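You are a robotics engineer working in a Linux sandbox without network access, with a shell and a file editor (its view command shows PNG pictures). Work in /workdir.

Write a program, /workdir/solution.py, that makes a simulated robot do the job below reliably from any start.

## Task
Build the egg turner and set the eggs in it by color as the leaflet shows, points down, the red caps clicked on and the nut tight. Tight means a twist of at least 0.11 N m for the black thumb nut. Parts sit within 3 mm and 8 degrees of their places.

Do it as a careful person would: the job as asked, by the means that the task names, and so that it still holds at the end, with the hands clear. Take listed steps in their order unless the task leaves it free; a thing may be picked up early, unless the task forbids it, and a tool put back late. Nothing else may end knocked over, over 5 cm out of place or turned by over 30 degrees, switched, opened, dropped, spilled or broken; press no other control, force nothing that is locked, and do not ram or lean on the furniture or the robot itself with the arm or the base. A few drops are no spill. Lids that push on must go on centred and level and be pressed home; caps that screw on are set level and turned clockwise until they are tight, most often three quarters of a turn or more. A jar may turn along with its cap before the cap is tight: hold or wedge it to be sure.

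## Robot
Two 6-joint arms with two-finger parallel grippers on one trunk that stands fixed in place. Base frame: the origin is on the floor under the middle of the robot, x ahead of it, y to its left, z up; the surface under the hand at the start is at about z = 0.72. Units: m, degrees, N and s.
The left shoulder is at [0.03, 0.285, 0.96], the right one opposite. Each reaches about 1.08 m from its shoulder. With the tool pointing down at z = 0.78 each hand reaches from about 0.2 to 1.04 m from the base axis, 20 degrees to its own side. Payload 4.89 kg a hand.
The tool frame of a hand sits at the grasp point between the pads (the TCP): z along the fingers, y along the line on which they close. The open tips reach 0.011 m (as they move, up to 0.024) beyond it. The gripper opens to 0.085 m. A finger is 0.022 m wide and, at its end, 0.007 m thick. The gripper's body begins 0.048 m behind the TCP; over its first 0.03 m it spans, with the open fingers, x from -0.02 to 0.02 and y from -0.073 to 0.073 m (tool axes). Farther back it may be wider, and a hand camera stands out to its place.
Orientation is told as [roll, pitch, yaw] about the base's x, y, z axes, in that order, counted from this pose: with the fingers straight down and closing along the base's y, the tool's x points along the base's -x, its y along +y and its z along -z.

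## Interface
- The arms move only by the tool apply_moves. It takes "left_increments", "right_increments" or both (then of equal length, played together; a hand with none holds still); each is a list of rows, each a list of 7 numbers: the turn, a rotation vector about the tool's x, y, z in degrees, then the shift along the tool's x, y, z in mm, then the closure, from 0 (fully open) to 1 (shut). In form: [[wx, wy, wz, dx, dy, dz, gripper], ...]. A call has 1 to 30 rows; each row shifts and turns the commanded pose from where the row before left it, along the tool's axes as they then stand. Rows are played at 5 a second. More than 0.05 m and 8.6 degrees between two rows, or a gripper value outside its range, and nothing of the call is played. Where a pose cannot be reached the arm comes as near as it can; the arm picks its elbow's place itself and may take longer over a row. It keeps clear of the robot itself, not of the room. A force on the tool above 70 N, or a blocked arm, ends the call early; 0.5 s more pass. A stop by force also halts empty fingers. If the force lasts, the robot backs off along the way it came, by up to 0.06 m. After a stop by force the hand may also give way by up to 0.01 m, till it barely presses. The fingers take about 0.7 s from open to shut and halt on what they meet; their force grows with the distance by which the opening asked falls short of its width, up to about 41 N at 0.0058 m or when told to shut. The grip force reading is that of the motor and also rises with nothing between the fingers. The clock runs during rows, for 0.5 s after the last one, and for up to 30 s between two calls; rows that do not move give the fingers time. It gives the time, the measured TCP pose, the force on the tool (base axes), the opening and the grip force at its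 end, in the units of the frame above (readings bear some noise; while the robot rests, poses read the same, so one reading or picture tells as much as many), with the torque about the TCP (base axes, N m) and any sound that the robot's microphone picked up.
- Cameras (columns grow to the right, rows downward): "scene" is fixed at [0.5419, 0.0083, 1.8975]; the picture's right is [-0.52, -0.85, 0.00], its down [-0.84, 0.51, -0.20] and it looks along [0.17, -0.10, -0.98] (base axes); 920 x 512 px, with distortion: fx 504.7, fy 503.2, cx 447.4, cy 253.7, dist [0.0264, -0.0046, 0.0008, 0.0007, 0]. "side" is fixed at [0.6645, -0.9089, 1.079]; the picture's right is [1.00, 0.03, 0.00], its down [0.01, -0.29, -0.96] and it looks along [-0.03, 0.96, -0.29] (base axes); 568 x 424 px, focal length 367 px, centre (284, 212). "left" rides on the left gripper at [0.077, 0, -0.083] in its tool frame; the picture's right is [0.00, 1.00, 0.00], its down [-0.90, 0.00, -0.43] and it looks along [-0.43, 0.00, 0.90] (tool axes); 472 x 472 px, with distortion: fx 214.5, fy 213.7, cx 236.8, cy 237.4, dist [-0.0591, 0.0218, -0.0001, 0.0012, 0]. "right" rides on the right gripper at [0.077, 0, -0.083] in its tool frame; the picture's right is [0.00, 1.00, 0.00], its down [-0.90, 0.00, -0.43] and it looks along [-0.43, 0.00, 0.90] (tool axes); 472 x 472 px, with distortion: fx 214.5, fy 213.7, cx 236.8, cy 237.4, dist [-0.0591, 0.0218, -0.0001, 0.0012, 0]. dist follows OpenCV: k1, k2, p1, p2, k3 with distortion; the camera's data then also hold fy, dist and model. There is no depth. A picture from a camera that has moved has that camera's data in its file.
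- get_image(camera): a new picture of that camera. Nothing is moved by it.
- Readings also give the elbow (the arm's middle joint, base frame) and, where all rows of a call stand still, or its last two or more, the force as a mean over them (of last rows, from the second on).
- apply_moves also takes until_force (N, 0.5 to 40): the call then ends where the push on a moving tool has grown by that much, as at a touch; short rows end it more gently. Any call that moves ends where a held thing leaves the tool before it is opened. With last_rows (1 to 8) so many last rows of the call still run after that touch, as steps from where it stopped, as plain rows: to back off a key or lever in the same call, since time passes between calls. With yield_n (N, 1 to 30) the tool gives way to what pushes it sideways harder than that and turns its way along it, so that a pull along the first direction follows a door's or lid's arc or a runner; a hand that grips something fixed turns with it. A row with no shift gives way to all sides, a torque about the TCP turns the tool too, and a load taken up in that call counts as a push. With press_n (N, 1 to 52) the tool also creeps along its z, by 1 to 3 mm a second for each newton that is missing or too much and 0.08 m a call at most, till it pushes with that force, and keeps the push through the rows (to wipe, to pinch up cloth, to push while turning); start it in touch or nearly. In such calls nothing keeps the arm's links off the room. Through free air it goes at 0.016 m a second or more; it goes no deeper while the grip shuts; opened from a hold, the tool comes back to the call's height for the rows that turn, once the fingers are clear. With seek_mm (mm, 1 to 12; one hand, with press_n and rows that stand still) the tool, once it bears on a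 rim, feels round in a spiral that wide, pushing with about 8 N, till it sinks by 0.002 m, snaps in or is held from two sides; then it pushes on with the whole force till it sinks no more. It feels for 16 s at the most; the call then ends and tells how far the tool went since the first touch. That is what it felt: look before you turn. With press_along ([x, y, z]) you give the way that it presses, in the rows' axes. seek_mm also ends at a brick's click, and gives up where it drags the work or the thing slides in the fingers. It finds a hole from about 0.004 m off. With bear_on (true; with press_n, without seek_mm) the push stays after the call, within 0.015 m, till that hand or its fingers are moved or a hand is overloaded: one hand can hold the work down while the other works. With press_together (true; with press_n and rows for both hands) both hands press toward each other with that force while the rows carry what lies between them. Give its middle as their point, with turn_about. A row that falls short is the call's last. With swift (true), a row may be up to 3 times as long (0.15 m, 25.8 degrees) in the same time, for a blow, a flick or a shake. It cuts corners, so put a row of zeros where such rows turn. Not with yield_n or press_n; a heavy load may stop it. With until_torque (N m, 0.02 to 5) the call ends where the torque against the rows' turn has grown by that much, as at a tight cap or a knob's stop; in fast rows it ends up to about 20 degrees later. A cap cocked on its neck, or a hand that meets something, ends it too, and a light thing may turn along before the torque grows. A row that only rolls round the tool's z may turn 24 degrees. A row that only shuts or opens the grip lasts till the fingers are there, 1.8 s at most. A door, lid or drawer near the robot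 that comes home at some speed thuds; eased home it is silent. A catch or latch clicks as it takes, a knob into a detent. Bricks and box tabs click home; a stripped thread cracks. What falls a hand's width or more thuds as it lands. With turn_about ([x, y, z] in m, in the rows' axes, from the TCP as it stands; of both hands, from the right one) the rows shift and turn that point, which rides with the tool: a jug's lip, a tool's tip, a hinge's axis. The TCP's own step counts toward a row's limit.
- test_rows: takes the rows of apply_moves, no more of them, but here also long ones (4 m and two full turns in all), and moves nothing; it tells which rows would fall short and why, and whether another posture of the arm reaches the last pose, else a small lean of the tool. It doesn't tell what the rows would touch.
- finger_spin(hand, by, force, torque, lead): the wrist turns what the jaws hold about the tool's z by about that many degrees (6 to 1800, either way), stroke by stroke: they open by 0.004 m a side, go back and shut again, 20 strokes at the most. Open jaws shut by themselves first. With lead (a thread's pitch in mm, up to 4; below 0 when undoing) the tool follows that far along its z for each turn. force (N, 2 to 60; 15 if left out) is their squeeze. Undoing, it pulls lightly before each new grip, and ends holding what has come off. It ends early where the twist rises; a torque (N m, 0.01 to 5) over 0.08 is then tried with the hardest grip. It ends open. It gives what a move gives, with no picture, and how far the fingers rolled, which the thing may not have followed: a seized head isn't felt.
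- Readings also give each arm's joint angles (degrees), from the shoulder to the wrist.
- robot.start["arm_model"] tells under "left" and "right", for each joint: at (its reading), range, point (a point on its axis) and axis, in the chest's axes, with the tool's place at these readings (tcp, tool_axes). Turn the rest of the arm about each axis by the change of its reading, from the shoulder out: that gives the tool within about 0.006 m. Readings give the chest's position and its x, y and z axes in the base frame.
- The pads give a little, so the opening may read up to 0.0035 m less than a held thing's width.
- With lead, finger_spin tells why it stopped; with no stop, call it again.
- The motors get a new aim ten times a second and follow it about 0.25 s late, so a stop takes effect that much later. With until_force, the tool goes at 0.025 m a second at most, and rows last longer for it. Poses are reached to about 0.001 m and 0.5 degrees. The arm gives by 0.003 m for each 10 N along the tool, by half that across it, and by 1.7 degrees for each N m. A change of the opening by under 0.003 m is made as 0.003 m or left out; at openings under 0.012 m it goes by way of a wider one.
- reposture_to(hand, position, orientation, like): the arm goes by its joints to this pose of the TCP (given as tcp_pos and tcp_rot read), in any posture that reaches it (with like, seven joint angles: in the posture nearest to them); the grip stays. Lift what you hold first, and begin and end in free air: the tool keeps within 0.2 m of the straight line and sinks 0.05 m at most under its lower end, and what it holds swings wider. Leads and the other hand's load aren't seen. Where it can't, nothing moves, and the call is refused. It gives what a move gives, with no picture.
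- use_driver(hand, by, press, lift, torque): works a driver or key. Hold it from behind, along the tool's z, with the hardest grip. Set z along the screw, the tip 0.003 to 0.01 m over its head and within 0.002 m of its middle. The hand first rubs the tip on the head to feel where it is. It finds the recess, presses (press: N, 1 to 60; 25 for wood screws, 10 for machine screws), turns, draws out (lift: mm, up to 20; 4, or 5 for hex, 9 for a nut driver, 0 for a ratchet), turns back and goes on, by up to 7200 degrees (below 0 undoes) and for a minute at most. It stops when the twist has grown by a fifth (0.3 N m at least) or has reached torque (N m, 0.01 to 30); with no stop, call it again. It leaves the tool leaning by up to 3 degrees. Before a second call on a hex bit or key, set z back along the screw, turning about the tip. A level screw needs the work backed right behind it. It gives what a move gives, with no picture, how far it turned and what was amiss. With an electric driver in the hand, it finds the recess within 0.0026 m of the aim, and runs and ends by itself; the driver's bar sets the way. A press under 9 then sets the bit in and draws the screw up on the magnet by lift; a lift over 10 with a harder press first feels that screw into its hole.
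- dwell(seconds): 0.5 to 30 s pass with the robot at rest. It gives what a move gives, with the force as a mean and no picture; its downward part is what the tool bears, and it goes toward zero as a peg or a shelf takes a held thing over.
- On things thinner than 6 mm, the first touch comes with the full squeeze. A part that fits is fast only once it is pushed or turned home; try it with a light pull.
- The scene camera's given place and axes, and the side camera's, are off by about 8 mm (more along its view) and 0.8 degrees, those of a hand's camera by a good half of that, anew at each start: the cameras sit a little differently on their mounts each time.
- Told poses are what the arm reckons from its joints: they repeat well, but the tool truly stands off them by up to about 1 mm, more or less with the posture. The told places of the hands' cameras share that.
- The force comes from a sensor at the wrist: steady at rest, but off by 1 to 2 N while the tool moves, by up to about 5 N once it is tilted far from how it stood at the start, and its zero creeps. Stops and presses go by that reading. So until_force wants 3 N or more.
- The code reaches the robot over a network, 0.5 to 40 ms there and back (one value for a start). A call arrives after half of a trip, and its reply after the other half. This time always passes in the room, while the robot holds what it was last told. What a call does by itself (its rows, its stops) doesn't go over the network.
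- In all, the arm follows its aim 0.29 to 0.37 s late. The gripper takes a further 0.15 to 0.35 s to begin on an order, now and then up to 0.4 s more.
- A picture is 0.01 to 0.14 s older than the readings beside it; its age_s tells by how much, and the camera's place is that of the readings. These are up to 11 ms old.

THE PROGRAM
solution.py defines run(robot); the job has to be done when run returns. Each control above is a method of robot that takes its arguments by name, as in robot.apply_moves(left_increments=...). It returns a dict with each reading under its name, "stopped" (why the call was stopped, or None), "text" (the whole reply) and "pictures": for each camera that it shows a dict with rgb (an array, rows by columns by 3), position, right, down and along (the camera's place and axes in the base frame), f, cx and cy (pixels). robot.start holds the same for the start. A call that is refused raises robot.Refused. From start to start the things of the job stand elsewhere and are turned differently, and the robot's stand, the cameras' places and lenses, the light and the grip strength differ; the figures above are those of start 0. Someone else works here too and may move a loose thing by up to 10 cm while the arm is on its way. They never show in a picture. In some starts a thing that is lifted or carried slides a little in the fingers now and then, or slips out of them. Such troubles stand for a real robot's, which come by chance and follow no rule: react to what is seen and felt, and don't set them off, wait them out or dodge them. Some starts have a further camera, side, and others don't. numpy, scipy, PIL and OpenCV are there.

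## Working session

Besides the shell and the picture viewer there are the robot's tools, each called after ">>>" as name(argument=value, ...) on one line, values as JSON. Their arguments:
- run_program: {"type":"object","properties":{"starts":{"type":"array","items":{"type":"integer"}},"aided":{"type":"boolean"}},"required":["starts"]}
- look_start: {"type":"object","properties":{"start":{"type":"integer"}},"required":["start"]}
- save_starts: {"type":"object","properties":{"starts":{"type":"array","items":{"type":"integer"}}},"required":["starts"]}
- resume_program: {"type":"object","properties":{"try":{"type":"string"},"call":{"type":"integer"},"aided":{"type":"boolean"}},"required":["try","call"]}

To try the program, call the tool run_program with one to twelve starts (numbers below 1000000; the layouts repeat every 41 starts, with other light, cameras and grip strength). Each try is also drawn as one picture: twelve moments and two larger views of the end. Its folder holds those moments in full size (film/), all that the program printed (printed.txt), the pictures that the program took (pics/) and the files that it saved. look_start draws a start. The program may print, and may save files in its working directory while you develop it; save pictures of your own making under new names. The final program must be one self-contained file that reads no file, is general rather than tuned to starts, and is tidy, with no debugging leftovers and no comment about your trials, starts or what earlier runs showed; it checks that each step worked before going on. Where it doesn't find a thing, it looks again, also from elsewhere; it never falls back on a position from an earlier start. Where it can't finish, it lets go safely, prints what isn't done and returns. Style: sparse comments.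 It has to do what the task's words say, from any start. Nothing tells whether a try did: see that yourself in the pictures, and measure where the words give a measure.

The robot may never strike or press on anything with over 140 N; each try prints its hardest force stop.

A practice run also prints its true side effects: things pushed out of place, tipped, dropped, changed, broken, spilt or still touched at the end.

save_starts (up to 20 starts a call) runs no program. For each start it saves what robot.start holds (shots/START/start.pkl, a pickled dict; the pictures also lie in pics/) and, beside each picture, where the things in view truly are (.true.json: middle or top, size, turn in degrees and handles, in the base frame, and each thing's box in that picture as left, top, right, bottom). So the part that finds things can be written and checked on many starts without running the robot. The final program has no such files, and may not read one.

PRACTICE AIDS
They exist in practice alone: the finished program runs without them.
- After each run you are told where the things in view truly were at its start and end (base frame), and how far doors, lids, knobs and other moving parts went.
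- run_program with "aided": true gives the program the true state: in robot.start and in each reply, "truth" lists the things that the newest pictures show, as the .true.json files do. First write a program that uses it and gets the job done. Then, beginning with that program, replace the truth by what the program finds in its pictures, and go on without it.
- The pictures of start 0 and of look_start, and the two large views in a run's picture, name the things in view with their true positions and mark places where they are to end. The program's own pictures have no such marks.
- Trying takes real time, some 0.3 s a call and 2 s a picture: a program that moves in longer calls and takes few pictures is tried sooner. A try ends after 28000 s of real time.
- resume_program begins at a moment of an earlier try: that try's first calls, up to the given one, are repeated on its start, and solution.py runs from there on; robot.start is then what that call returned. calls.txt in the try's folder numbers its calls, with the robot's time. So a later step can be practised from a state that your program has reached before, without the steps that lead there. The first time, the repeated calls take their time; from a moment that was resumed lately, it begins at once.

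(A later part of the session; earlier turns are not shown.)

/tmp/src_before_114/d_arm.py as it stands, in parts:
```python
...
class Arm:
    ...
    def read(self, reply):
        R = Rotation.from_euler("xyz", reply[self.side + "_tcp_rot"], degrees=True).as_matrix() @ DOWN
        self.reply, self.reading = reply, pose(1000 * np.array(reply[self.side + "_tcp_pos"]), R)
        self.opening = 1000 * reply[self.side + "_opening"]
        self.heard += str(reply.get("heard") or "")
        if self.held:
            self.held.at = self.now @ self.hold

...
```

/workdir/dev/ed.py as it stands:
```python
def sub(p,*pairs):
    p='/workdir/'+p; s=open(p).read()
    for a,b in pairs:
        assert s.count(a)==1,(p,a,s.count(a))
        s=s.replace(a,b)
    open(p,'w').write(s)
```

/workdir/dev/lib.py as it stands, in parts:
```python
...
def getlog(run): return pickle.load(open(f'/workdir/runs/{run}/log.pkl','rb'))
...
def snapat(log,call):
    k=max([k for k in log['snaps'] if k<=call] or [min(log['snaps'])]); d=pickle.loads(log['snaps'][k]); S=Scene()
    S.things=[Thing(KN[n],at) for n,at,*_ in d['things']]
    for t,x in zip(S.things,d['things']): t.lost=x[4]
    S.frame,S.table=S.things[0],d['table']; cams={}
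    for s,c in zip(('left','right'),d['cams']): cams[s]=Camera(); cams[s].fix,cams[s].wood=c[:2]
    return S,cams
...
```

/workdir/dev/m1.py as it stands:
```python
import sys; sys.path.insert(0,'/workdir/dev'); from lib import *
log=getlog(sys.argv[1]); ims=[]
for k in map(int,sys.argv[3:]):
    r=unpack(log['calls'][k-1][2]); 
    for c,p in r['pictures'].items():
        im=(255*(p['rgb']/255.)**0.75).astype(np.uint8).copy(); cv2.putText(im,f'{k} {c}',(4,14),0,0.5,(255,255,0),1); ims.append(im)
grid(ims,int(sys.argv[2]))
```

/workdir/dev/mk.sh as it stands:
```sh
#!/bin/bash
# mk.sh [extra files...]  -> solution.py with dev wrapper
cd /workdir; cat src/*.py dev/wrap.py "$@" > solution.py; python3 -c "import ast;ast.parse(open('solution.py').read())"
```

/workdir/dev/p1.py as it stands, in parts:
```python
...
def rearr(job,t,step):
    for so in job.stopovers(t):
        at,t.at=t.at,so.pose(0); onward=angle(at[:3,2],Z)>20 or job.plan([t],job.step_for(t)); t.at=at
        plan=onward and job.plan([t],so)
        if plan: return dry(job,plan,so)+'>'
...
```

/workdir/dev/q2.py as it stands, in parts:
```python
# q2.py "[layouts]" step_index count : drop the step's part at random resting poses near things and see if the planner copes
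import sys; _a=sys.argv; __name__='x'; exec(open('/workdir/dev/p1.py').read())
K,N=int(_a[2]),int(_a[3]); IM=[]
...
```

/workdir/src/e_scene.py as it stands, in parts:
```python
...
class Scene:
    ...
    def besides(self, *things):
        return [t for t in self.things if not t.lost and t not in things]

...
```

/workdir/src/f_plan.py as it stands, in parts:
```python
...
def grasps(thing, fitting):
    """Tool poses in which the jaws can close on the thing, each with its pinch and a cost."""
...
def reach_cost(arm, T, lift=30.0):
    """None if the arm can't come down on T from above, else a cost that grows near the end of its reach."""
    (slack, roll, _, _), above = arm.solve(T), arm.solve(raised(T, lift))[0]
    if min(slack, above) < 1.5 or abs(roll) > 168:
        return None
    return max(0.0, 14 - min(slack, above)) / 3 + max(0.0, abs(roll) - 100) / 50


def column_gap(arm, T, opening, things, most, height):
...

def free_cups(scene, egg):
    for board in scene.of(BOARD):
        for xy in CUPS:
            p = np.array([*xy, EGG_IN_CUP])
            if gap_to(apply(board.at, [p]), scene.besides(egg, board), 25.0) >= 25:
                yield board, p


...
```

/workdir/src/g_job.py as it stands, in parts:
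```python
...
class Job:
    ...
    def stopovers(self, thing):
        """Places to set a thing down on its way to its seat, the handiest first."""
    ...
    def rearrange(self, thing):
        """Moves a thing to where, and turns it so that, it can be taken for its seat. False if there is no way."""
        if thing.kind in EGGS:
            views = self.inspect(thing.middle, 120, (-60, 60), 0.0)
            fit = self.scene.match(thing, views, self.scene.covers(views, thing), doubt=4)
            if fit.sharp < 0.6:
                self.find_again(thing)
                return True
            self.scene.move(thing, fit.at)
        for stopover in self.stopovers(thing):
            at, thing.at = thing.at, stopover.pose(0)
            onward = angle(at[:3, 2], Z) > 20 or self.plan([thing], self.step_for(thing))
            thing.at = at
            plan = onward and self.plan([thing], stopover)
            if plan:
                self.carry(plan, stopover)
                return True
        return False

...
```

```bash
cd /workdir; (timeout 560 python3 dev/q2.py "[0,8,13,24]" 2 8 > /tmp/o1 2>&1 &  (timeout 280 python3 dev/q2.py "[0,8,13,24]" 6 8; timeout 280 python3 dev/q2.py "[0,8,13,24]" 4 6) > /tmp/o2 2>&1; wait); cat /tmp/o1 /tmp/o2 | cut -c1-260
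```

```text
0 cradle 3 L21/47>L43/0>L L L21/47>L43/0>L L13/13 L21/47>L43/0>L L21/47>L43/0>L L L21/47>L43/0>L
8 cradle 3 L21/47>L43/0>L L L22/47>L48/24>L L L27/50>L43/0>L L21/47>L43/0>L L L
13 cradle 3 L27/50>L43/0>L L L21/47>L43/0>L L24/48>L43/0>L(21s) L>L L27/50>L43/0>L L L22/47>L43/0>L
24 cradle 3 L21/47>R43/0>L L L22/47>L43/0>L L21/47>L43/0>L L22/47>L43/0>L L21/47>L43/0>L L L
0 link bar L8/8 L>L42/48>L8/8 L8/8 L>L42/48>L8/8 L8/8 L13/13
8 link bar L L13/13 L L4/4 L L
13 link bar R8/8 L13/13 L L48/42>L L L48/42>L
24 link bar L L42/48>L L42/48>L L42/48>L L L
```

```bash
cd /workdir; python3 - <<'E'
exec(open('/workdir/dev/ed.py').read())
sub('src/f_plan.py',('''def free_cups(''','''def can_take(arms, thing, scene):
    others = scene.besides(thing)
    return any(reach_cost(arm, T) is not None and column_gap(arm, T, pinch.width + 9, others, 2.0, 85) > 1.2
               for (T, pinch, _), arm in itertools.product(grasps(thing, False), arms))


def free_cups('''))
sub('src/g_job.py',("        for stopover in self.stopovers(thing):\n            at, thing.at","        for stopover in self.stopovers(thing) if can_take(self.arms, thing, self.scene) else ():\n            at, thing.at"))
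sub('dev/p1.py',("for so in job.stopovers(t):","for so in job.stopovers(t) if can_take(job.arms,t,job.scene) else ():"))
E
(timeout 560 python3 dev/q2.py "[0,8,13,24]" 6 10 > /tmp/o1 2>&1 &  (timeout 280 python3 dev/q2.py "[0,8,13,24]" 8 8; timeout 280 python3 dev/q2.py "[0,8,13,24]" 3 6) > /tmp/o2 2>&1; wait); cat /tmp/o1 /tmp/o2 | cut -c1-260; cat src/*.py | awk 'length>120' | wc -l;  cat src/*.py | awk 'length>125' | wc -l
```

```text
0 cap 2 FAIL FAIL L42/48>L42/48>L(34s) FAIL R42/48>R42/48>R8/8 FAIL FAIL R18/18>R42/48>R42/48>R8/8(66s) FAIL R42/48>R42/48>R8/8
8 cap 2 FAIL FAIL L4/4 FAIL R42/48>R42/48>L R18/18>R42/48>L FAIL R6/6>R42/48>L L36/54>L42/48>L(40s) FAIL
13 cap 2 L42/48>L42/48>L(23s) L42/48>L L6/6>L>L>L>FAIL L30/60>L42/48>L(21s) FAIL FAIL FAIL FAIL FAIL FAIL
24 cap 2 FAIL L18/18>L54/36>L42/48>L(72s) L30/60>L42/48>L FAIL FAIL L>L42/48>L L30/30>L42/48>L FAIL FAIL L48/42>L42/48>L
0 thumb nut R R48/42>R R FAIL R>R48/42>R R8/8>R R R36/54>R
8 thumb nut R19/19>R R R30/60>R FAIL R6/6>R48/42>R R4/4 R12/12>L48/42>L L6/6>R48/42>R
13 thumb nut R>R>R>R>FAIL R FAIL FAIL+R>FAIL FAIL+R>R>R>R>R>FAIL R R FAIL
24 thumb nut L>L48/42>L L48/42>L L48/42>L L13/13>L L L L>L48/42>L L4/4
0 motor R R12/12>R42/48>R R8/8 R36/54>R R18/18>R24/66>R R30/60>R
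8 motor R6/6>R54/36>R R R R30/60>R L18/18>L24/66>L L
13 motor L36/54>L L42/48>L R60/30>R R R24/66>R R30/60>R
24 motor L42/48>L L>L48/42>L(21s) R30/60>R8/8 L L36/54>L R60/30>R8/8
18
3
```

```bash
cd /workdir; dev/mk.sh
```

```text
(no output)
```

>>> run_program(starts=[155,140,153,159,139,148,162,125,145,157,150,143])

```text
start 155: the program ran to its end; ended at 797 s after 326 calls; force stops 0; side effects: none; picture: runs/018_start155/film.png
truly, at the start (base frame, m): yellow egg cradle middle [0.559, 0.29, 0.752], turned 112.0 degrees; yellow egg cradle middle [0.939, 0.302, 0.752], turned 8.0 degrees; yellow egg cradle middle [0.825, 0.46, 0.752], turned -98.0 degrees; turner motor middle [0.567, -0.37, 0.758], turned 139.0 degrees; blue link bar middle [0.677, 0.579, 0.731], turned -14.0 degrees; brown setting egg middle [0.856, -0.157, 0.748], turned -129.0 degrees; brown setting egg middle [0.723, -0.357, 0.741], turned 31.0 degrees; blue setting egg middle [0.62, -0.147, 0.758], turned -61.0 degrees; blue setting egg middle [0.924, -0.325, 0.748], turned 91.0 degrees; white setting egg middle [0.686, -0.111, 0.758], turned -61.0 degrees; white setting egg middle [0.656, -0.213, 0.758], turned -61.0 degrees; red pin cap middle [0.914, -0.018, 0.728], turned -70.0 degrees; red pin cap middle [0.904, -0.078, 0.728], turned -135.0 degrees; red pin cap middle [0.918, -0.16, 0.728], turned 84.0 degrees; black thumb nut middle [0.845, -0.293, 0.727], turned -103.0 degrees; egg turner frame middle [0.79, 0.1, 0.751], turned -90.0 degrees
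truly, at the end (base frame, m): yellow egg cradle middle [0.79, 0.065, 0.772], turned -90.0 degrees; yellow egg cradle middle [0.789, 0.205, 0.772], turned -90.0 degrees; yellow egg cradle middle [0.791, 0.135, 0.772], turned -90.0 degrees; turner motor middle [0.865, -0.005, 0.766], turned 89.0 degrees; blue link bar middle [0.865, 0.101, 0.797], turned -90.0 degrees; brown setting egg middle [0.753, 0.205, 0.763], turned -113.0 degrees; brown setting egg middle [0.826, 0.205, 0.763], turned 114.0 degrees; blue setting egg middle [0.828, 0.135, 0.763], turned -31.0 degrees; blue setting egg middle [0.754, 0.135, 0.763], turned 122.0 degrees; white setting egg middle [0.827, 0.065, 0.763], turned -61.0 degrees; white setting egg middle [0.753, 0.065, 0.763], turned -46.0 degrees; red pin cap middle [0.866, 0.135, 0.802], turned 8.0 degrees; red pin cap middle [0.865, 0.065, 0.802], turned -165.0 degrees; red pin cap middle [0.864, 0.205, 0.802], turned 126.0 degrees; black thumb nut middle [0.865, -0.005, 0.801], turned -101.0 degrees
cradle 3: the cradle wasn't where it had been
the egg turner is built and loaded

start 140: the program ran to its end; ended at 835 s after 328 calls; force stops 0; side effects: none; picture: runs/018_start140/film.png
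truly, at the start (base frame, m): yellow egg cradle middle [0.661, 0.254, 0.752], turned 95.0 degrees; yellow egg cradle middle [0.917, 0.356, 0.752], turned -100.0 degrees; yellow egg cradle middle [0.844, 0.442, 0.752], turned 94.0 degrees; turner motor middle [0.868, -0.477, 0.758], turned 17.0 degrees; blue link bar middle [0.882, 0.555, 0.731], turned -159.0 degrees; brown setting egg middle [0.853, -0.245, 0.758], turned -90.0 degrees; brown setting egg middle [0.579, -0.266, 0.748], turned -54.0 degrees; blue setting egg middle [0.677, -0.08, 0.748], turned -139.0 degrees; blue setting egg middle [0.853, -0.32, 0.758], turned -90.0 degrees; white setting egg middle [0.853, -0.17, 0.758], turned -90.0 degrees; white setting egg middle [0.679, -0.186, 0.748], turned 162.0 degrees; red pin cap middle [0.994, -0.095, 0.728], turned 77.0 degrees; red pin cap middle [0.93, -0.152, 0.728], turned 2.0 degrees; red pin cap middle [0.939, -0.243, 0.728], turned 162.0 degrees; black thumb nut middle [0.871, -0.405, 0.727], turned 2.0 degrees; egg turner frame middle [0.84, 0.05, 0.751], turned -90.0 degrees
truly, at the end (base frame, m): yellow egg cradle middle [0.84, 0.086, 0.772], turned -90.0 degrees; yellow egg cradle middle [0.84, 0.016, 0.772], turned -90.0 degrees; yellow egg cradle middle [0.84, 0.155, 0.772], turned -90.0 degrees; turner motor middle [0.916, -0.054, 0.766], turned 91.0 degrees; blue link bar middle [0.915, 0.05, 0.797], turned 90.0 degrees; brown setting egg middle [0.804, 0.156, 0.763], turned -75.0 degrees; brown setting egg middle [0.877, 0.155, 0.763], turned -24.0 degrees; blue setting egg middle [0.878, 0.086, 0.763], turned -139.0 degrees; blue setting egg middle [0.804, 0.086, 0.763], turned -59.0 degrees; white setting egg middle [0.877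, 0.016, 0.763], turned -90.0 degrees; white setting egg middle [0.803, 0.016, 0.763], turned 178.0 degrees; red pin cap middle [0.915, 0.085, 0.802], turned 89.0 degrees; red pin cap middle [0.915, 0.155, 0.802], turned 34.0 degrees; red pin cap middle [0.915, 0.016, 0.802], turned -168.0 degrees; black thumb nut middle [0.916, -0.054, 0.801], turned 3.0 degrees
the egg turner is built and loaded

start 153: the program ran to its end; ended at 873 s after 385 calls; force stops 0; side effects: none; picture: runs/018_start153/film.png
truly, at the start (base frame, m): yellow egg cradle middle [0.721, 0.308, 0.752], turned -85.0 degrees; yellow egg cradle middle [0.819, 0.382, 0.752], turned -89.0 degrees; yellow egg cradle middle [0.746, 0.475, 0.752], turned -72.0 degrees; turner motor middle [0.593, -0.259, 0.758], turned 37.0 degrees; blue link bar middle [0.902, 0.602, 0.731], turned -154.0 degrees; brown setting egg middle [0.799, -0.183, 0.758], turned -89.0 degrees; brown setting egg middle [0.725, -0.259, 0.758], turned -89.0 degrees; blue setting egg middle [0.622, -0.102, 0.748], turned -151.0 degrees; blue setting egg middle [1.013, -0.209, 0.748], turned 80.0 degrees; white setting egg middle [0.798, -0.108, 0.758], turned -89.0 degrees; white setting egg middle [0.724, -0.184, 0.758], turned -89.0 degrees; red pin cap middle [0.946, 0.019, 0.728], turned 95.0 degrees; red pin cap middle [0.869, -0.103, 0.728], turned -86.0 degrees; red pin cap middle [0.905, -0.194, 0.728], turned 42.0 degrees; black thumb nut middle [0.725, -0.355, 0.727], turned 73.0 degrees; egg turner frame middle [0.79, 0.1, 0.751], turned -90.0 degrees
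truly, at the end (base frame, m): yellow egg cradle middle [0.789, 0.065, 0.772], turned -90.0 degrees; yellow egg cradle middle [0.789, 0.204, 0.772], turned -90.0 degrees; yellow egg cradle middle [0.79, 0.135, 0.772], turned -90.0 degrees; turner motor middle [0.865, -0.005, 0.766], turned -90.0 degrees; blue link bar middle [0.864, 0.099, 0.797], turned 91.0 degrees; brown setting egg middle [0.752, 0.205, 0.763], turned -58.0 degrees; brown setting egg middle [0.826, 0.204, 0.763], turned -58.0 degrees; blue setting egg middle [0.827, 0.135, 0.763], turned -121.0 degrees; blue setting egg middle [0.753, 0.135, 0.763], turned 95.0 degrees; white setting egg middle [0.826, 0.065, 0.763], turned -89.0 degrees; white setting egg middle [0.752, 0.065, 0.763], turned -76.0 degrees; red pin cap middle [0.865, 0.135, 0.802], turned 172.0 degrees; red pin cap middle [0.864, 0.065, 0.802], turned -138.0 degrees; red pin cap middle [0.864, 0.205, 0.802], turned 58.0 degrees; black thumb nut middle [0.865, -0.005, 0.801], turned -78.0 degrees
motor: the motor slipped out
the egg turner is built and loaded

start 159: the program ran to its end; ended at 859 s after 346 calls; force stops 0; side effects: none; picture: runs/018_start159/film.png
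truly, at the start (base frame, m): yellow egg cradle middle [0.824, 0.287, 0.752], turned -87.0 degrees; yellow egg cradle middle [0.781, 0.36, 0.752], turned 89.0 degrees; yellow egg cradle middle [1.004, 0.479, 0.752], turned 53.0 degrees; turner motor middle [0.676, -0.358, 0.758], turned -117.0 degrees; blue link bar middle [0.705, 0.458, 0.731], turned -27.0 degrees; brown setting egg middle [0.803, -0.195, 0.758], turned -90.0 degrees; brown setting egg middle [0.728, -0.27, 0.758], turned -90.0 degrees; blue setting egg middle [0.543, -0.041, 0.748], turned -79.0 degrees; blue setting egg middle [1.007, -0.17, 0.748], turned 158.0 degrees; white setting egg middle [0.803, -0.12, 0.758], turned -90.0 degrees; white setting egg middle [0.643, -0.186, 0.748], turned -160.0 degrees; red pin cap middle [0.926, 0.014, 0.728], turned 0.0 degrees; red pin cap middle [0.863, -0.101, 0.728], turned 156.0 degrees; red pin cap middle [0.935, -0.09, 0.728], turned -8.0 degrees; black thumb nut middle [0.9, -0.411, 0.727], turned -29.0 degrees; six-cup egg board middle [0.765, -0.195, 0.732], turned -90.0 degrees
truly, at the end (base frame, m): yellow egg cradle middle [0.79, 0.066, 0.772], turned -90.0 degrees; yellow egg cradle middle [0.791, 0.136, 0.772], turned -90.0 degrees; yellow egg cradle middle [0.789, 0.206, 0.772], turned -90.0 degrees; turner motor middle [0.865, -0.005, 0.766], turned -91.0 degrees; blue link bar middle [0.865, 0.1, 0.797], turned -89.0 degrees; brown setting egg middle [0.826, 0.206, 0.763], turned -61.0 degrees; brown setting egg middle [0.752, 0.206, 0.763], turned -61.0 degrees; blue setting egg middle [0.828, 0.136, 0.763], turned -49.0 degrees; blue setting egg middle [0.754, 0.135, 0.763], turned 174.0 degrees; white setting egg middle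 [0.753, 0.066, 0.763], turned -75.0 degrees; white setting egg middle [0.827, 0.066, 0.763], turned -145.0 degrees; red pin cap middle [0.865, 0.066, 0.802], turned -58.0 degrees; red pin cap middle [0.866, 0.136, 0.802], turned -129.0 degrees; red pin cap middle [0.864, 0.206, 0.802], turned 9.0 degrees; black thumb nut middle [0.865, -0.005, 0.801], turned -9.0 degrees
cradle 1: the cradle wasn't where it had been
the egg turner is built and loaded

start 139: the program ran to its end; ended at 2215 s after 1122 calls; force stops 20, the hardest at 93 N; side effects: none; picture: runs/018_start139/film.png
truly, at the start (base frame, m): yellow egg cradle middle [0.856, 0.294, 0.752], turned -97.0 degrees; yellow egg cradle middle [0.751, 0.381, 0.752], turned -100.0 degrees; yellow egg cradle middle [0.953, 0.475, 0.752], turned 99.0 degrees; turner motor middle [0.596, -0.254, 0.758], turned 140.0 degrees; blue link bar middle [0.872, 0.578, 0.731], turned 164.0 degrees; brown setting egg middle [0.803, -0.195, 0.758], turned -90.0 degrees; brown setting egg middle [0.734, -0.377, 0.748], turned -96.0 degrees; blue setting egg middle [0.568, -0.098, 0.748], turned -3.0 degrees; blue setting egg middle [0.859, -0.423, 0.741], turned 27.0 degrees; white setting egg middle [0.803, -0.12, 0.758], turned -90.0 degrees; white setting egg middle [0.728, -0.195, 0.758], turned -90.0 degrees; red pin cap middle [0.931, -0.069, 0.728], turned 6.0 degrees; red pin cap middle [0.865, -0.184, 0.728], turned -59.0 degrees; red pin cap middle [0.911, -0.109, 0.728], turned -100.0 degrees; black thumb nut middle [0.905, -0.367, 0.727], turned -63.0 degrees; egg turner frame middle [0.79, 0.1, 0.751], turned -90.0 degrees
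truly, at the end (base frame, m): yellow egg cradle middle [0.788, 0.066, 0.772], turned 89.0 degrees; yellow egg cradle middle [0.784, -0.001, 0.769], turned 90.0 degrees; yellow egg cradle middle [0.788, 0.136, 0.772], turned 89.0 degrees; turner motor middle [0.505, -0.005, 0.758], turned -75.0 degrees; blue link bar middle [0.872, 0.578, 0.731], turned 164.0 degrees; brown setting egg middle [0.803, -0.195, 0.758], turned -90.0 degrees; brown setting egg middle [0.734, -0.377, 0.748], turned -96.0 degrees; blue setting egg middle [0.568, -0.098, 0.748], turned -3.0 degrees; blue setting egg middle [0.728, -0.12, 0.758], turned 9.0 degrees; white setting egg middle [0.803, -0.12, 0.758], turned -90.0 degrees; white setting egg middle [0.728, -0.195, 0.758], turned -90.0 degrees; red pin cap middle [0.931, -0.069, 0.728], turned 6.0 degrees; red pin cap middle [0.865, -0.184, 0.728], turned -59.0 degrees; red pin cap middle [0.911, -0.109, 0.728], turned -100.0 degrees; black thumb nut middle [0.905, -0.367, 0.727], turned -63.0 degrees
cradle 3: the cradle didn't go in
cradle 3: the cradle didn't go in
cradle 3: the cradle didn't go in
cradle 3: the cradle lies badly in the hand
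cradle 3: the cradle didn't go in
cradle 3: the cradle didn't go in
cradle 3: the cradle didn't go in
motor: the motor didn't go in
motor: the motor didn't go in
motor: the motor lies badly in the hand
motor: the motor didn't go in
motor: the hand had to come again for the motor
motor: the motor didn't go in
motor: the motor didn't go in
motor: the motor didn't go in
not done: motor, link bar, cap 1, cap 2, cap 3, thumb nut, back brown egg, front brown egg, back blue egg, front blue egg, back white egg, front white egg

start 148: the program ran to its end; ended at 872 s after 354 calls; force stops 0; side effects: none; picture: runs/018_start148/film.png
truly, at the start (base frame, m): yellow egg cradle middle [0.887, 0.231, 0.752], turned 60.0 degrees; yellow egg cradle middle [0.835, 0.527, 0.752], turned -114.0 degrees; yellow egg cradle middle [0.746, 0.368, 0.752], turned 84.0 degrees; turner motor middle [0.878, -0.184, 0.758], turned 36.0 degrees; blue link bar middle [0.838, 0.431, 0.731], turned -3.0 degrees; brown setting egg middle [0.817, -0.252, 0.748], turned 116.0 degrees; brown setting egg middle [0.683, -0.54, 0.744], turned 15.0 degrees; blue setting egg middle [0.566, -0.269, 0.758], turned -60.0 degrees; blue setting egg middle [0.965, -0.431, 0.748], turned 139.0 degrees; white setting egg middle [0.711, -0.194, 0.741], turned -55.0 degrees; white setting egg middle [0.603, -0.334, 0.758], turned -60.0 degrees; red pin cap middle [0.948, 0.045, 0.728], turned 158.0 degrees; red pin cap middle [0.966, -0.095, 0.728], turned 170.0 degrees; red pin cap middle [0.928, -0.246, 0.728], turned -120.0 degrees; black thumb nut middle [0.788, -0.488, 0.727], turned -131.0 degrees; six-cup egg board middle [0.636, -0.316, 0.732], turned -60.0 degrees
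truly, at the end (base frame, m): yellow egg cradle middle [0.791, 0.036, 0.772], turned -90.0 degrees; yellow egg cradle middle [0.79, -0.034, 0.772], turned -90.0 degrees; yellow egg cradle middle [0.789, 0.105, 0.772], turned -90.0 degrees; turner motor middle [0.865, -0.104, 0.766], turned 90.0 degrees; blue link bar middle [0.865, 0.001, 0.797], turned -89.0 degrees; brown setting egg middle [0.753, 0.106, 0.763], turned 146.0 degrees; brown setting egg middle [0.826, 0.106, 0.763], turned 93.0 degrees; blue setting egg middle [0.828, 0.036, 0.763], turned -45.0 degrees; blue setting egg middle [0.754, 0.036, 0.763], turned 169.0 degrees; white setting egg middle [0.827, -0.034, 0.763], turned -4.0 degrees; white setting egg middle [0.753, -0.034, 0.763], turned -30.0 degrees; red pin cap middle [0.864, 0.105, 0.802], turned 162.0 degrees; red pin cap middle [0.866, 0.036, 0.802], turned -165.0 degrees; red pin cap middle [0.865, -0.034, 0.802], turned -105.0 degrees; black thumb nut middle [0.865, -0.104, 0.801], turned -105.0 degrees
back brown egg: the brown egg lies badly in the hand
the egg turner is built and loaded

start 162: the program ran to its end; ended at 876 s after 426 calls; force stops 0; side effects: none; picture: runs/018_start162/film.png
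truly, at the start (base frame, m): yellow egg cradle middle [0.585, 0.569, 0.752], turned 111.0 degrees; yellow egg cradle middle [0.781, 0.421, 0.752], turned 6.0 degrees; yellow egg cradle middle [0.797, 0.67, 0.752], turned -108.0 degrees; turner motor middle [0.432, -0.058, 0.758], turned 65.0 degrees; blue link bar middle [0.817, 0.838, 0.731], turned -31.0 degrees; brown setting egg middle [0.715, 0.067, 0.748], turned -117.0 degrees; brown setting egg middle [0.359, 0.116, 0.748], turned -41.0 degrees; blue setting egg middle [0.571, 0.176, 0.742], turned -91.0 degrees; blue setting egg middle [0.649, -0.022, 0.758], turned -88.0 degrees; white setting egg middle [0.721, 0.141, 0.748], turned 168.0 degrees; white setting egg middle [0.572, 0.05, 0.758], turned -88.0 degrees; red pin cap middle [0.81, 0.199, 0.728], turned -27.0 degrees; red pin cap middle [0.802, 0.274, 0.728], turned -101.0 degrees; red pin cap middle [0.771, 0.217, 0.728], turned -165.0 degrees; black thumb nut middle [0.67, -0.145, 0.727], turned -108.0 degrees; six-cup egg board middle [0.609, 0.052, 0.732], turned -88.0 degrees
truly, at the end (base frame, m): yellow egg cradle middle [0.639, 0.455, 0.772], turned -90.0 degrees; yellow egg cradle middle [0.639, 0.385, 0.772], turned -90.0 degrees; yellow egg cradle middle [0.639, 0.315, 0.772], turned -90.0 degrees; turner motor middle [0.716, 0.245, 0.766], turned 90.0 degrees; blue link bar middle [0.714, 0.349, 0.797], turned -89.0 degrees; brown setting egg middle [0.676, 0.455, 0.763], turned -87.0 degrees; brown setting egg middle [0.602, 0.455, 0.763], turned 4.0 degrees; blue setting egg middle [0.676, 0.385, 0.763], turned 119.0 degrees; blue setting egg middle [0.602, 0.385, 0.763], turned -58.0 degrees; white setting egg middle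 [0.676, 0.315, 0.763], turned -177.0 degrees; white setting egg middle [0.602, 0.315, 0.763], turned -58.0 degrees; red pin cap middle [0.714, 0.385, 0.802], turned -14.0 degrees; red pin cap middle [0.714, 0.315, 0.802], turned -103.0 degrees; red pin cap middle [0.714, 0.455, 0.802], turned -153.0 degrees; black thumb nut middle [0.716, 0.245, 0.801], turned -80.0 degrees; long white divider middle [0.67, -0.551, 0.75], turned 0.0 degrees
motor: the motor slipped out
motor: the motor didn't go in
setting down the motor: the motor didn't go in
motor: the motor slipped out
the egg turner is built and loaded

start 125: the program ran to its end; ended at 961 s after 361 calls; force stops 0; side effects: none; picture: runs/018_start125/film.png
truly, at the start (base frame, m): yellow egg cradle middle [0.625, 0.103, 0.752], turned 169.0 degrees; yellow egg cradle middle [0.895, 0.345, 0.752], turned -61.0 degrees; yellow egg cradle middle [0.846, 0.453, 0.752], turned -89.0 degrees; turner motor middle [0.637, -0.271, 0.758], turned 3.0 degrees; blue link bar middle [0.715, 0.569, 0.731], turned 157.0 degrees; brown setting egg middle [0.821, -0.233, 0.758], turned -95.0 degrees; brown setting egg middle [0.74, -0.301, 0.758], turned -95.0 degrees; blue setting egg middle [0.753, -0.152, 0.758], turned -95.0 degrees; blue setting egg middle [0.968, -0.278, 0.742], turned -50.0 degrees; white setting egg middle [0.828, -0.158, 0.758], turned -95.0 degrees; white setting egg middle [0.657, -0.199, 0.748], turned 178.0 degrees; red pin cap middle [0.969, -0.035, 0.728], turned -77.0 degrees; red pin cap middle [0.958, -0.081, 0.728], turned -155.0 degrees; red pin cap middle [0.893, -0.122, 0.728], turned -48.0 degrees; black thumb nut middle [0.748, -0.395, 0.727],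 turned -147.0 degrees; six-cup egg board middle [0.784, -0.23, 0.732], turned -95.0 degrees
truly, at the end (base frame, m): yellow egg cradle middle [0.79, 0.065, 0.772], turned -90.0 degrees; yellow egg cradle middle [0.789, 0.204, 0.772], turned -90.0 degrees; yellow egg cradle middle [0.789, 0.135, 0.772], turned -90.0 degrees; turner motor middle [0.865, -0.006, 0.766], turned 90.0 degrees; blue link bar middle [0.864, 0.099, 0.797], turned 91.0 degrees; brown setting egg middle [0.752, 0.204, 0.763], turned 51.0 degrees; brown setting egg middle [0.826, 0.204, 0.763], turned -65.0 degrees; blue setting egg middle [0.826, 0.135, 0.763], turned -80.0 degrees; blue setting egg middle [0.752, 0.135, 0.763], turned 44.0 degrees; white setting egg middle [0.753, 0.065, 0.763], turned -80.0 degrees; white setting egg middle [0.827, 0.065, 0.763], turned -167.0 degrees; red pin cap middle [0.864, 0.134, 0.802], turned -62.0 degrees; red pin cap middle [0.864, 0.204, 0.802], turned -140.0 degrees; red pin cap middle [0.865, 0.065, 0.802], turned -34.0 degrees; black thumb nut middle [0.865, -0.006, 0.801], turned -128.0 degrees
front brown egg: the brown egg lies badly in the hand
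the egg turner is built and loaded

start 145: the program ran to its end; ended at 832 s after 319 calls; force stops 0; side effects: none; picture: runs/018_start145/film.png
truly, at the start (base frame, m): yellow egg cradle middle [0.634, 0.076, 0.752], turned -174.0 degrees; yellow egg cradle middle [0.796, 0.273, 0.752], turned 126.0 degrees; yellow egg cradle middle [0.719, 0.45, 0.752], turned -77.0 degrees; turner motor middle [0.931, -0.361, 0.758], turned -169.0 degrees; blue link bar middle [0.945, 0.285, 0.731], turned -99.0 degrees; brown setting egg middle [0.835, -0.328, 0.756], turned 100.0 degrees; brown setting egg middle [0.523, -0.294, 0.748], turned 115.0 degrees; blue setting egg middle [0.727, -0.22, 0.758], turned -90.0 degrees; blue setting egg middle [0.834, -0.531, 0.741], turned -16.0 degrees; white setting egg middle [0.943, -0.129, 0.748], turned 132.0 degrees; white setting egg middle [0.727, -0.295, 0.758], turned -90.0 degrees; red pin cap middle [0.951, -0.053, 0.728], turned 20.0 degrees; red pin cap middle [0.917, -0.205, 0.728], turned -69.0 degrees; red pin cap middle [0.975, -0.217, 0.728], turned -171.0 degrees; black thumb nut middle [0.737, -0.464, 0.727], turned -85.0 degrees; six-cup egg board middle [0.765, -0.295, 0.732], turned -90.0 degrees
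truly, at the end (base frame, m): yellow egg cradle middle [0.791, -0.035, 0.772], turned -90.0 degrees; yellow egg cradle middle [0.791, 0.105, 0.772], turned -90.0 degrees; yellow egg cradle middle [0.79, 0.035, 0.772], turned -90.0 degrees; turner motor middle [0.865, -0.105, 0.766], turned -91.0 degrees; blue link bar middle [0.865, 0.0, 0.797], turned -90.0 degrees; brown setting egg middle [0.828, 0.105, 0.763], turned 160.0 degrees; brown setting egg middle [0.754, 0.105, 0.763], turned 145.0 degrees; blue setting egg middle [0.753, 0.036, 0.763], turned -75.0 degrees; blue setting egg middle [0.827, 0.035, 0.763], turned -42.0 degrees; white setting egg middle [0.754, -0.035, 0.763], turned 147.0 degrees; white setting egg middle [0.828, -0.035, 0.763], turned -60.0 degrees; red pin cap middle [0.866, 0.105, 0.802], turned 30.0 degrees; red pin cap middle [0.866, -0.035, 0.802], turned -39.0 degrees; red pin cap middle [0.865, 0.035, 0.802], turned -131.0 degrees; black thumb nut middle [0.865, -0.105, 0.801], turned -69.0 degrees
the egg turner is built and loaded

start 157: the program ran to its end; ended at 745 s after 311 calls; force stops 0; side effects: none; picture: runs/018_start157/film.png
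truly, at the start (base frame, m): yellow egg cradle middle [0.729, 0.352, 0.752], turned 76.0 degrees; yellow egg cradle middle [0.642, 0.443, 0.752], turned -87.0 degrees; yellow egg cradle middle [0.619, 0.513, 0.752], turned -88.0 degrees; turner motor middle [0.495, -0.378, 0.758], turned 151.0 degrees; blue link bar middle [0.661, 0.606, 0.731], turned -167.0 degrees; brown setting egg middle [0.933, -0.128, 0.748], turned -29.0 degrees; brown setting egg middle [0.619, -0.213, 0.758], turned -84.0 degrees; blue setting egg middle [0.604, -0.064, 0.758], turned -84.0 degrees; blue setting egg middle [0.811, -0.207, 0.748], turned 170.0 degrees; white setting egg middle [0.795, -0.1, 0.748], turned -39.0 degrees; white setting egg middle [0.611, -0.138, 0.758], turned -84.0 degrees; red pin cap middle [0.87, -0.006, 0.728], turned 139.0 degrees; red pin cap middle [0.764, -0.024, 0.728], turned -83.0 degrees; red pin cap middle [0.824, -0.014, 0.728], turned 159.0 degrees; black thumb nut middle [0.7, -0.333, 0.727], turned -119.0 degrees; egg turner frame middle [0.69, 0.15, 0.751], turned -90.0 degrees
truly, at the end (base frame, m): yellow egg cradle middle [0.69, 0.185, 0.772], turned -90.0 degrees; yellow egg cradle middle [0.69, 0.255, 0.772], turned -90.0 degrees; yellow egg cradle middle [0.69, 0.115, 0.772], turned -90.0 degrees; turner motor middle [0.766, 0.045, 0.766], turned 90.0 degrees; blue link bar middle [0.765, 0.15, 0.797], turned 90.0 degrees; brown setting egg middle [0.727, 0.255, 0.763], turned -17.0 degrees; brown setting egg middle [0.653, 0.255, 0.763], turned -54.0 degrees; blue setting egg middle [0.727, 0.185, 0.763], turned -69.0 degrees; blue setting egg middle [0.654, 0.185, 0.763], turned -160.0 degrees; white setting egg middle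 [0.653, 0.116, 0.763], turned -31.0 degrees; white setting egg middle [0.727, 0.115, 0.763], turned -69.0 degrees; red pin cap middle [0.765, 0.255, 0.802], turned 157.0 degrees; red pin cap middle [0.765, 0.115, 0.802], turned -65.0 degrees; red pin cap middle [0.765, 0.186, 0.802], turned 173.0 degrees; black thumb nut middle [0.766, 0.045, 0.801], turned -93.0 degrees; long white divider middle [0.72, -0.709, 0.75], turned 0.0 degrees
thumb nut: the thumb nut lies badly in the hand
the egg turner is built and loaded

start 150: the program ran to its end; ended at 761 s after 296 calls; force stops 0; side effects: none; picture: runs/018_start150/film.png
truly, at the start (base frame, m): yellow egg cradle middle [0.696, 0.373, 0.752], turned -95.0 degrees; yellow egg cradle middle [0.631, 0.643, 0.752], turned 86.0 degrees; yellow egg cradle middle [0.706, 0.512, 0.752], turned 77.0 degrees; turner motor middle [0.859, -0.157, 0.758], turned -4.0 degrees; blue link bar middle [0.71, 0.585, 0.731], turned 0.0 degrees; brown setting egg middle [0.707, -0.129, 0.758], turned -88.0 degrees; brown setting egg middle [0.542, -0.25, 0.748], turned 6.0 degrees; blue setting egg middle [0.52, 0.027, 0.748], turned 17.0 degrees; blue setting egg middle [0.709, -0.204, 0.758], turned -88.0 degrees; white setting egg middle [0.705, -0.054, 0.758], turned -88.0 degrees; white setting egg middle [0.442, -0.056, 0.748], turned -83.0 degrees; red pin cap middle [0.835, 0.123, 0.728], turned 136.0 degrees; red pin cap middle [0.873, -0.038, 0.728], turned 175.0 degrees; red pin cap middle [0.794, -0.173, 0.728], turned -158.0 degrees; black thumb nut middle [0.495, -0.321, 0.727], turned -155.0 degrees; egg turner frame middle [0.69, 0.15, 0.751], turned -90.0 degrees
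truly, at the end (base frame, m): yellow egg cradle middle [0.69, 0.115, 0.772], turned -90.0 degrees; yellow egg cradle middle [0.69, 0.185, 0.772], turned -90.0 degrees; yellow egg cradle middle [0.689, 0.255, 0.772], turned -90.0 degrees; turner motor middle [0.765, 0.045, 0.766], turned 89.0 degrees; blue link bar middle [0.764, 0.149, 0.797], turned -90.0 degrees; brown setting egg middle [0.653, 0.256, 0.763], turned -58.0 degrees; brown setting egg middle [0.727, 0.256, 0.763], turned 51.0 degrees; blue setting egg middle [0.727, 0.185, 0.763], turned 32.0 degrees; blue setting egg middle [0.653, 0.185, 0.763], turned -58.0 degrees; white setting egg middle [0.727, 0.115, 0.763], turned -73.0 degrees; white setting egg middle [0.653, 0.115, 0.763], turned -53.0 degrees; red pin cap middle [0.765, 0.115, 0.802], turned 122.0 degrees; red pin cap middle [0.765, 0.185, 0.802], turned 173.0 degrees; red pin cap middle [0.764, 0.255, 0.802], turned -130.0 degrees; black thumb nut middle [0.765, 0.045, 0.801], turned -152.0 degrees; long white divider middle [0.72, -0.709, 0.75], turned 0.0 degrees
cradle 2: the cradle wasn't where it had been
the egg turner is built and loaded

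start 143: the program ran to its end; ended at 792 s after 297 calls; force stops 0; side effects: none; picture: runs/018_start143/film.png
truly, at the start (base frame, m): yellow egg cradle middle [0.464, 0.471, 0.752], turned 83.0 degrees; yellow egg cradle middle [0.759, 0.76, 0.752], turned 104.0 degrees; yellow egg cradle middle [0.618, 0.56, 0.752], turned -92.0 degrees; turner motor middle [0.707, -0.287, 0.758], turned 87.0 degrees; blue link bar middle [0.629, 0.65, 0.731], turned 14.0 degrees; brown setting egg middle [0.661, -0.027, 0.758], turned -89.0 degrees; brown setting egg middle [0.394, -0.047, 0.748], turned -16.0 degrees; blue setting egg middle [0.585, 0.047, 0.758], turned -89.0 degrees; blue setting egg middle [0.744, -0.138, 0.748], turned -144.0 degrees; white setting egg middle [0.66, 0.048, 0.758], turned -89.0 degrees; white setting egg middle [0.391, 0.113, 0.748], turned 66.0 degrees; red pin cap middle [0.783, 0.075, 0.728], turned 59.0 degrees; red pin cap middle [0.836, 0.098, 0.728], turned -84.0 degrees; red pin cap middle [0.737, 0.048, 0.728], turned 101.0 degrees; black thumb nut middle [0.764, -0.204, 0.727], turned -68.0 degrees; six-cup egg board middle [0.623, -0.028, 0.732], turned -89.0 degrees
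truly, at the end (base frame, m): yellow egg cradle middle [0.64, 0.285, 0.772], turned -90.0 degrees; yellow egg cradle middle [0.64, 0.355, 0.772], turned -90.0 degrees; yellow egg cradle middle [0.64, 0.215, 0.772], turned -90.0 degrees; turner motor middle [0.716, 0.145, 0.766], turned 90.0 degrees; blue link bar middle [0.715, 0.25, 0.797], turned -89.0 degrees; brown setting egg middle [0.603, 0.355, 0.763], turned -59.0 degrees; brown setting egg middle [0.677, 0.355, 0.763], turned 29.0 degrees; blue setting egg middle [0.677, 0.285, 0.763], turned -60.0 degrees; blue setting egg middle [0.603, 0.286, 0.763], turned -114.0 degrees; white setting egg middle [0.677, 0.215, 0.763], turned -74.0 degrees; white setting egg middle [0.603, 0.215, 0.763], turned 80.0 degrees; red pin cap middle [0.715, 0.215, 0.802], turned 70.0 degrees; red pin cap middle [0.715, 0.285, 0.802], turned -68.0 degrees; red pin cap middle [0.715, 0.355, 0.802], turned 133.0 degrees; black thumb nut middle [0.716, 0.145, 0.801], turned -55.0 degrees; long white divider middle [0.67, -0.651, 0.75], turned 0.0 degrees
cradle 3: the cradle wasn't where it had been
the egg turner is built and loaded
```

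```bash
cd /workdir; head -32 runs/018_start139/trace.txt | cut -c1-170; grep BEARINGS runs/018_start139/trace.txt | head -5; python3 - <<'E'
import sys; exec(open('/workdir/dev/lib.py').read())
log=getlog('018_start139'); S,cams=snapat(log,0); print(S.frame.at, [c.fix for c in cams.values()]); print([k+1 for k,c in enumerate(log['calls'][:22]) if c[0]=='get_image'])
E
python3 dev/m1.py 018_start139 3 2 3 5 6 9 11
```

```text
[20 37.6]   add egg board [ 764.76 -194.89  731.24] lean 0 yaw 90
[20 37.6]   add cradle [751.47 381.13 751.87] lean 0 yaw -10
[20 37.6]   add cradle [856.31 294.1  752.06] lean 0 yaw -7
[20 37.6]   add cradle [953.16 475.22 751.83] lean 0 yaw -171
[20 37.6]   add link bar [872.78 578.05 730.88] lean 0 yaw 164
[20 37.6]   add motor [ 595.57 -253.62  757.84] lean 0 yaw 141
[20 37.6]   add cap [ 909.99 -107.77  727.71] lean 0 yaw 0
[20 37.6]   add cap [929.86 -67.9  727.73] lean 0 yaw -0
[20 37.6]   add cap [ 864.46 -183.5   727.8 ] lean 0 yaw 0
[20 37.6]   add white egg [ 727.11 -194.38  757.76] lean 1 yaw 1
[20 37.6]   add white egg [ 801.84 -119.24  757.6 ] lean 1 yaw -0
[20 37.6]   add blue egg [567.39 -97.54 748.38] lean 2 yaw 0
[20 37.6]   add blue egg [ 857.89 -421.91  739.92] lean 76 yaw 102
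[20 37.6]   add brown egg [ 802.2  -194.39  757.87] lean 1 yaw 3
[20 37.6]   add brown egg [ 733.33 -376.54  747.8 ] lean 6 yaw 0
[20 37.6]   add thumb nut [ 903.43 -366.3   726.76] lean 0 yaw -0
[20 37.6] == REARRANGE blue egg [ 857.89 -421.91  739.92] lean 76
[27 75.6]    fit blue egg score 0.95 sharp 0.95 seen 1.00 moved [ 0.49 -0.52 -0.19] [0.88 0.36 0.9 ]
[27 75.6]  pick right cost 12.9 at [ 855.5  -416.42  750.16] lean 30 roll -59 thing lean 74
[28 75.6]    apply_moves {'until_force': 5} z 751.0 F [-0.7, -2.3, 0.4] open 0.0592 
[29 80.2]    fit blue egg score 0.61 sharp 0.84 seen 1.00 moved [ 0.13 -0.49  0.04] [-0.12 -0.13  0.9 ]
[32 82.8]  gripped 42.3 force 4.2
[35 99.8]    fit egg board score 0.70 sharp 0.83 seen 0.28 moved [ 0.34  0.19 -0.01] [-0.   -0.   -0.01]
[36 101.1]  lined up True blue egg [ 63.16 220.36  55.31] lean [0.   0.07]
[37 101.1]    apply_moves {'until_force': 5} z 766.7 F [0.0, 2.8, 0.4] open 0.0423 stopped in row 10 (right hand): the force on the tool changed by as mu
[37 104.2]  lowered to -0.6 blue egg [ 62.56 219.54  36.73] lean [-0.1   0.07]
[37 104.2]  inserted True blue egg [ 62.56 219.54  36.73] lean [-0.1   0.07]
[40 106.7]    fit blue egg score 0.95 sharp 0.95 seen 1.00 moved [-0.45  1.07 -0.01] [-0.07 -0.02 -0.  ]
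[40 106.7]  put blue egg [ 62.7  218.79  37.3 ] lean [0.07 0.02]
[40 106.7] === ATTEMPT cradle 1
[43 116.9]    fit cradle score 0.60 sharp 0.86 seen 0.97 moved [-0.34 -0.    0.34] [ 0.   -0.    0.06]
[43 116.9]  pick left cost 0.4 at [952.83 475.21 745.86] lean 0 roll -3 thing lean 0
[137 296.1] == BEARINGS [790.4  100.15] 179.98956736272413
[230 462.9] == BEARINGS [789.74 100.39] -179.97116265079538
[291 566.3] == BEARINGS [789.77 100.22] 179.95040827500367
[343 684.4] == BEARINGS [789.75 100.36] 179.92654428663687
[404 800.3] == BEARINGS [789.74 100.34] 179.9695027419035
[[ -1.    -0.    -0.   790.28]
 [  0.    -1.    -0.   100.23]
 [ -0.    -0.     1.   720.24]
 [  0.     0.     0.     1.  ]] [array([[ 1.  ,  0.  ,  0.01,  2.73],
       [-0.  ,  1.  , -0.01,  4.26],
       [-0.01,  0.01,  1.  ,  6.54],
       [ 0.  ,  0.  ,  0.  ,  1.  ]]), array([[ 1.  ,  0.  ,  0.01,  4.53],
       [-0.  ,  1.  ,  0.  , -4.32],
       [-0.01, -0.  ,  1.  ,  0.28],
       [ 0.  ,  0.  ,  0.  ,  1.  ]])]
[2, 3, 5, 6, 9, 11, 13, 16, 18, 20]
```

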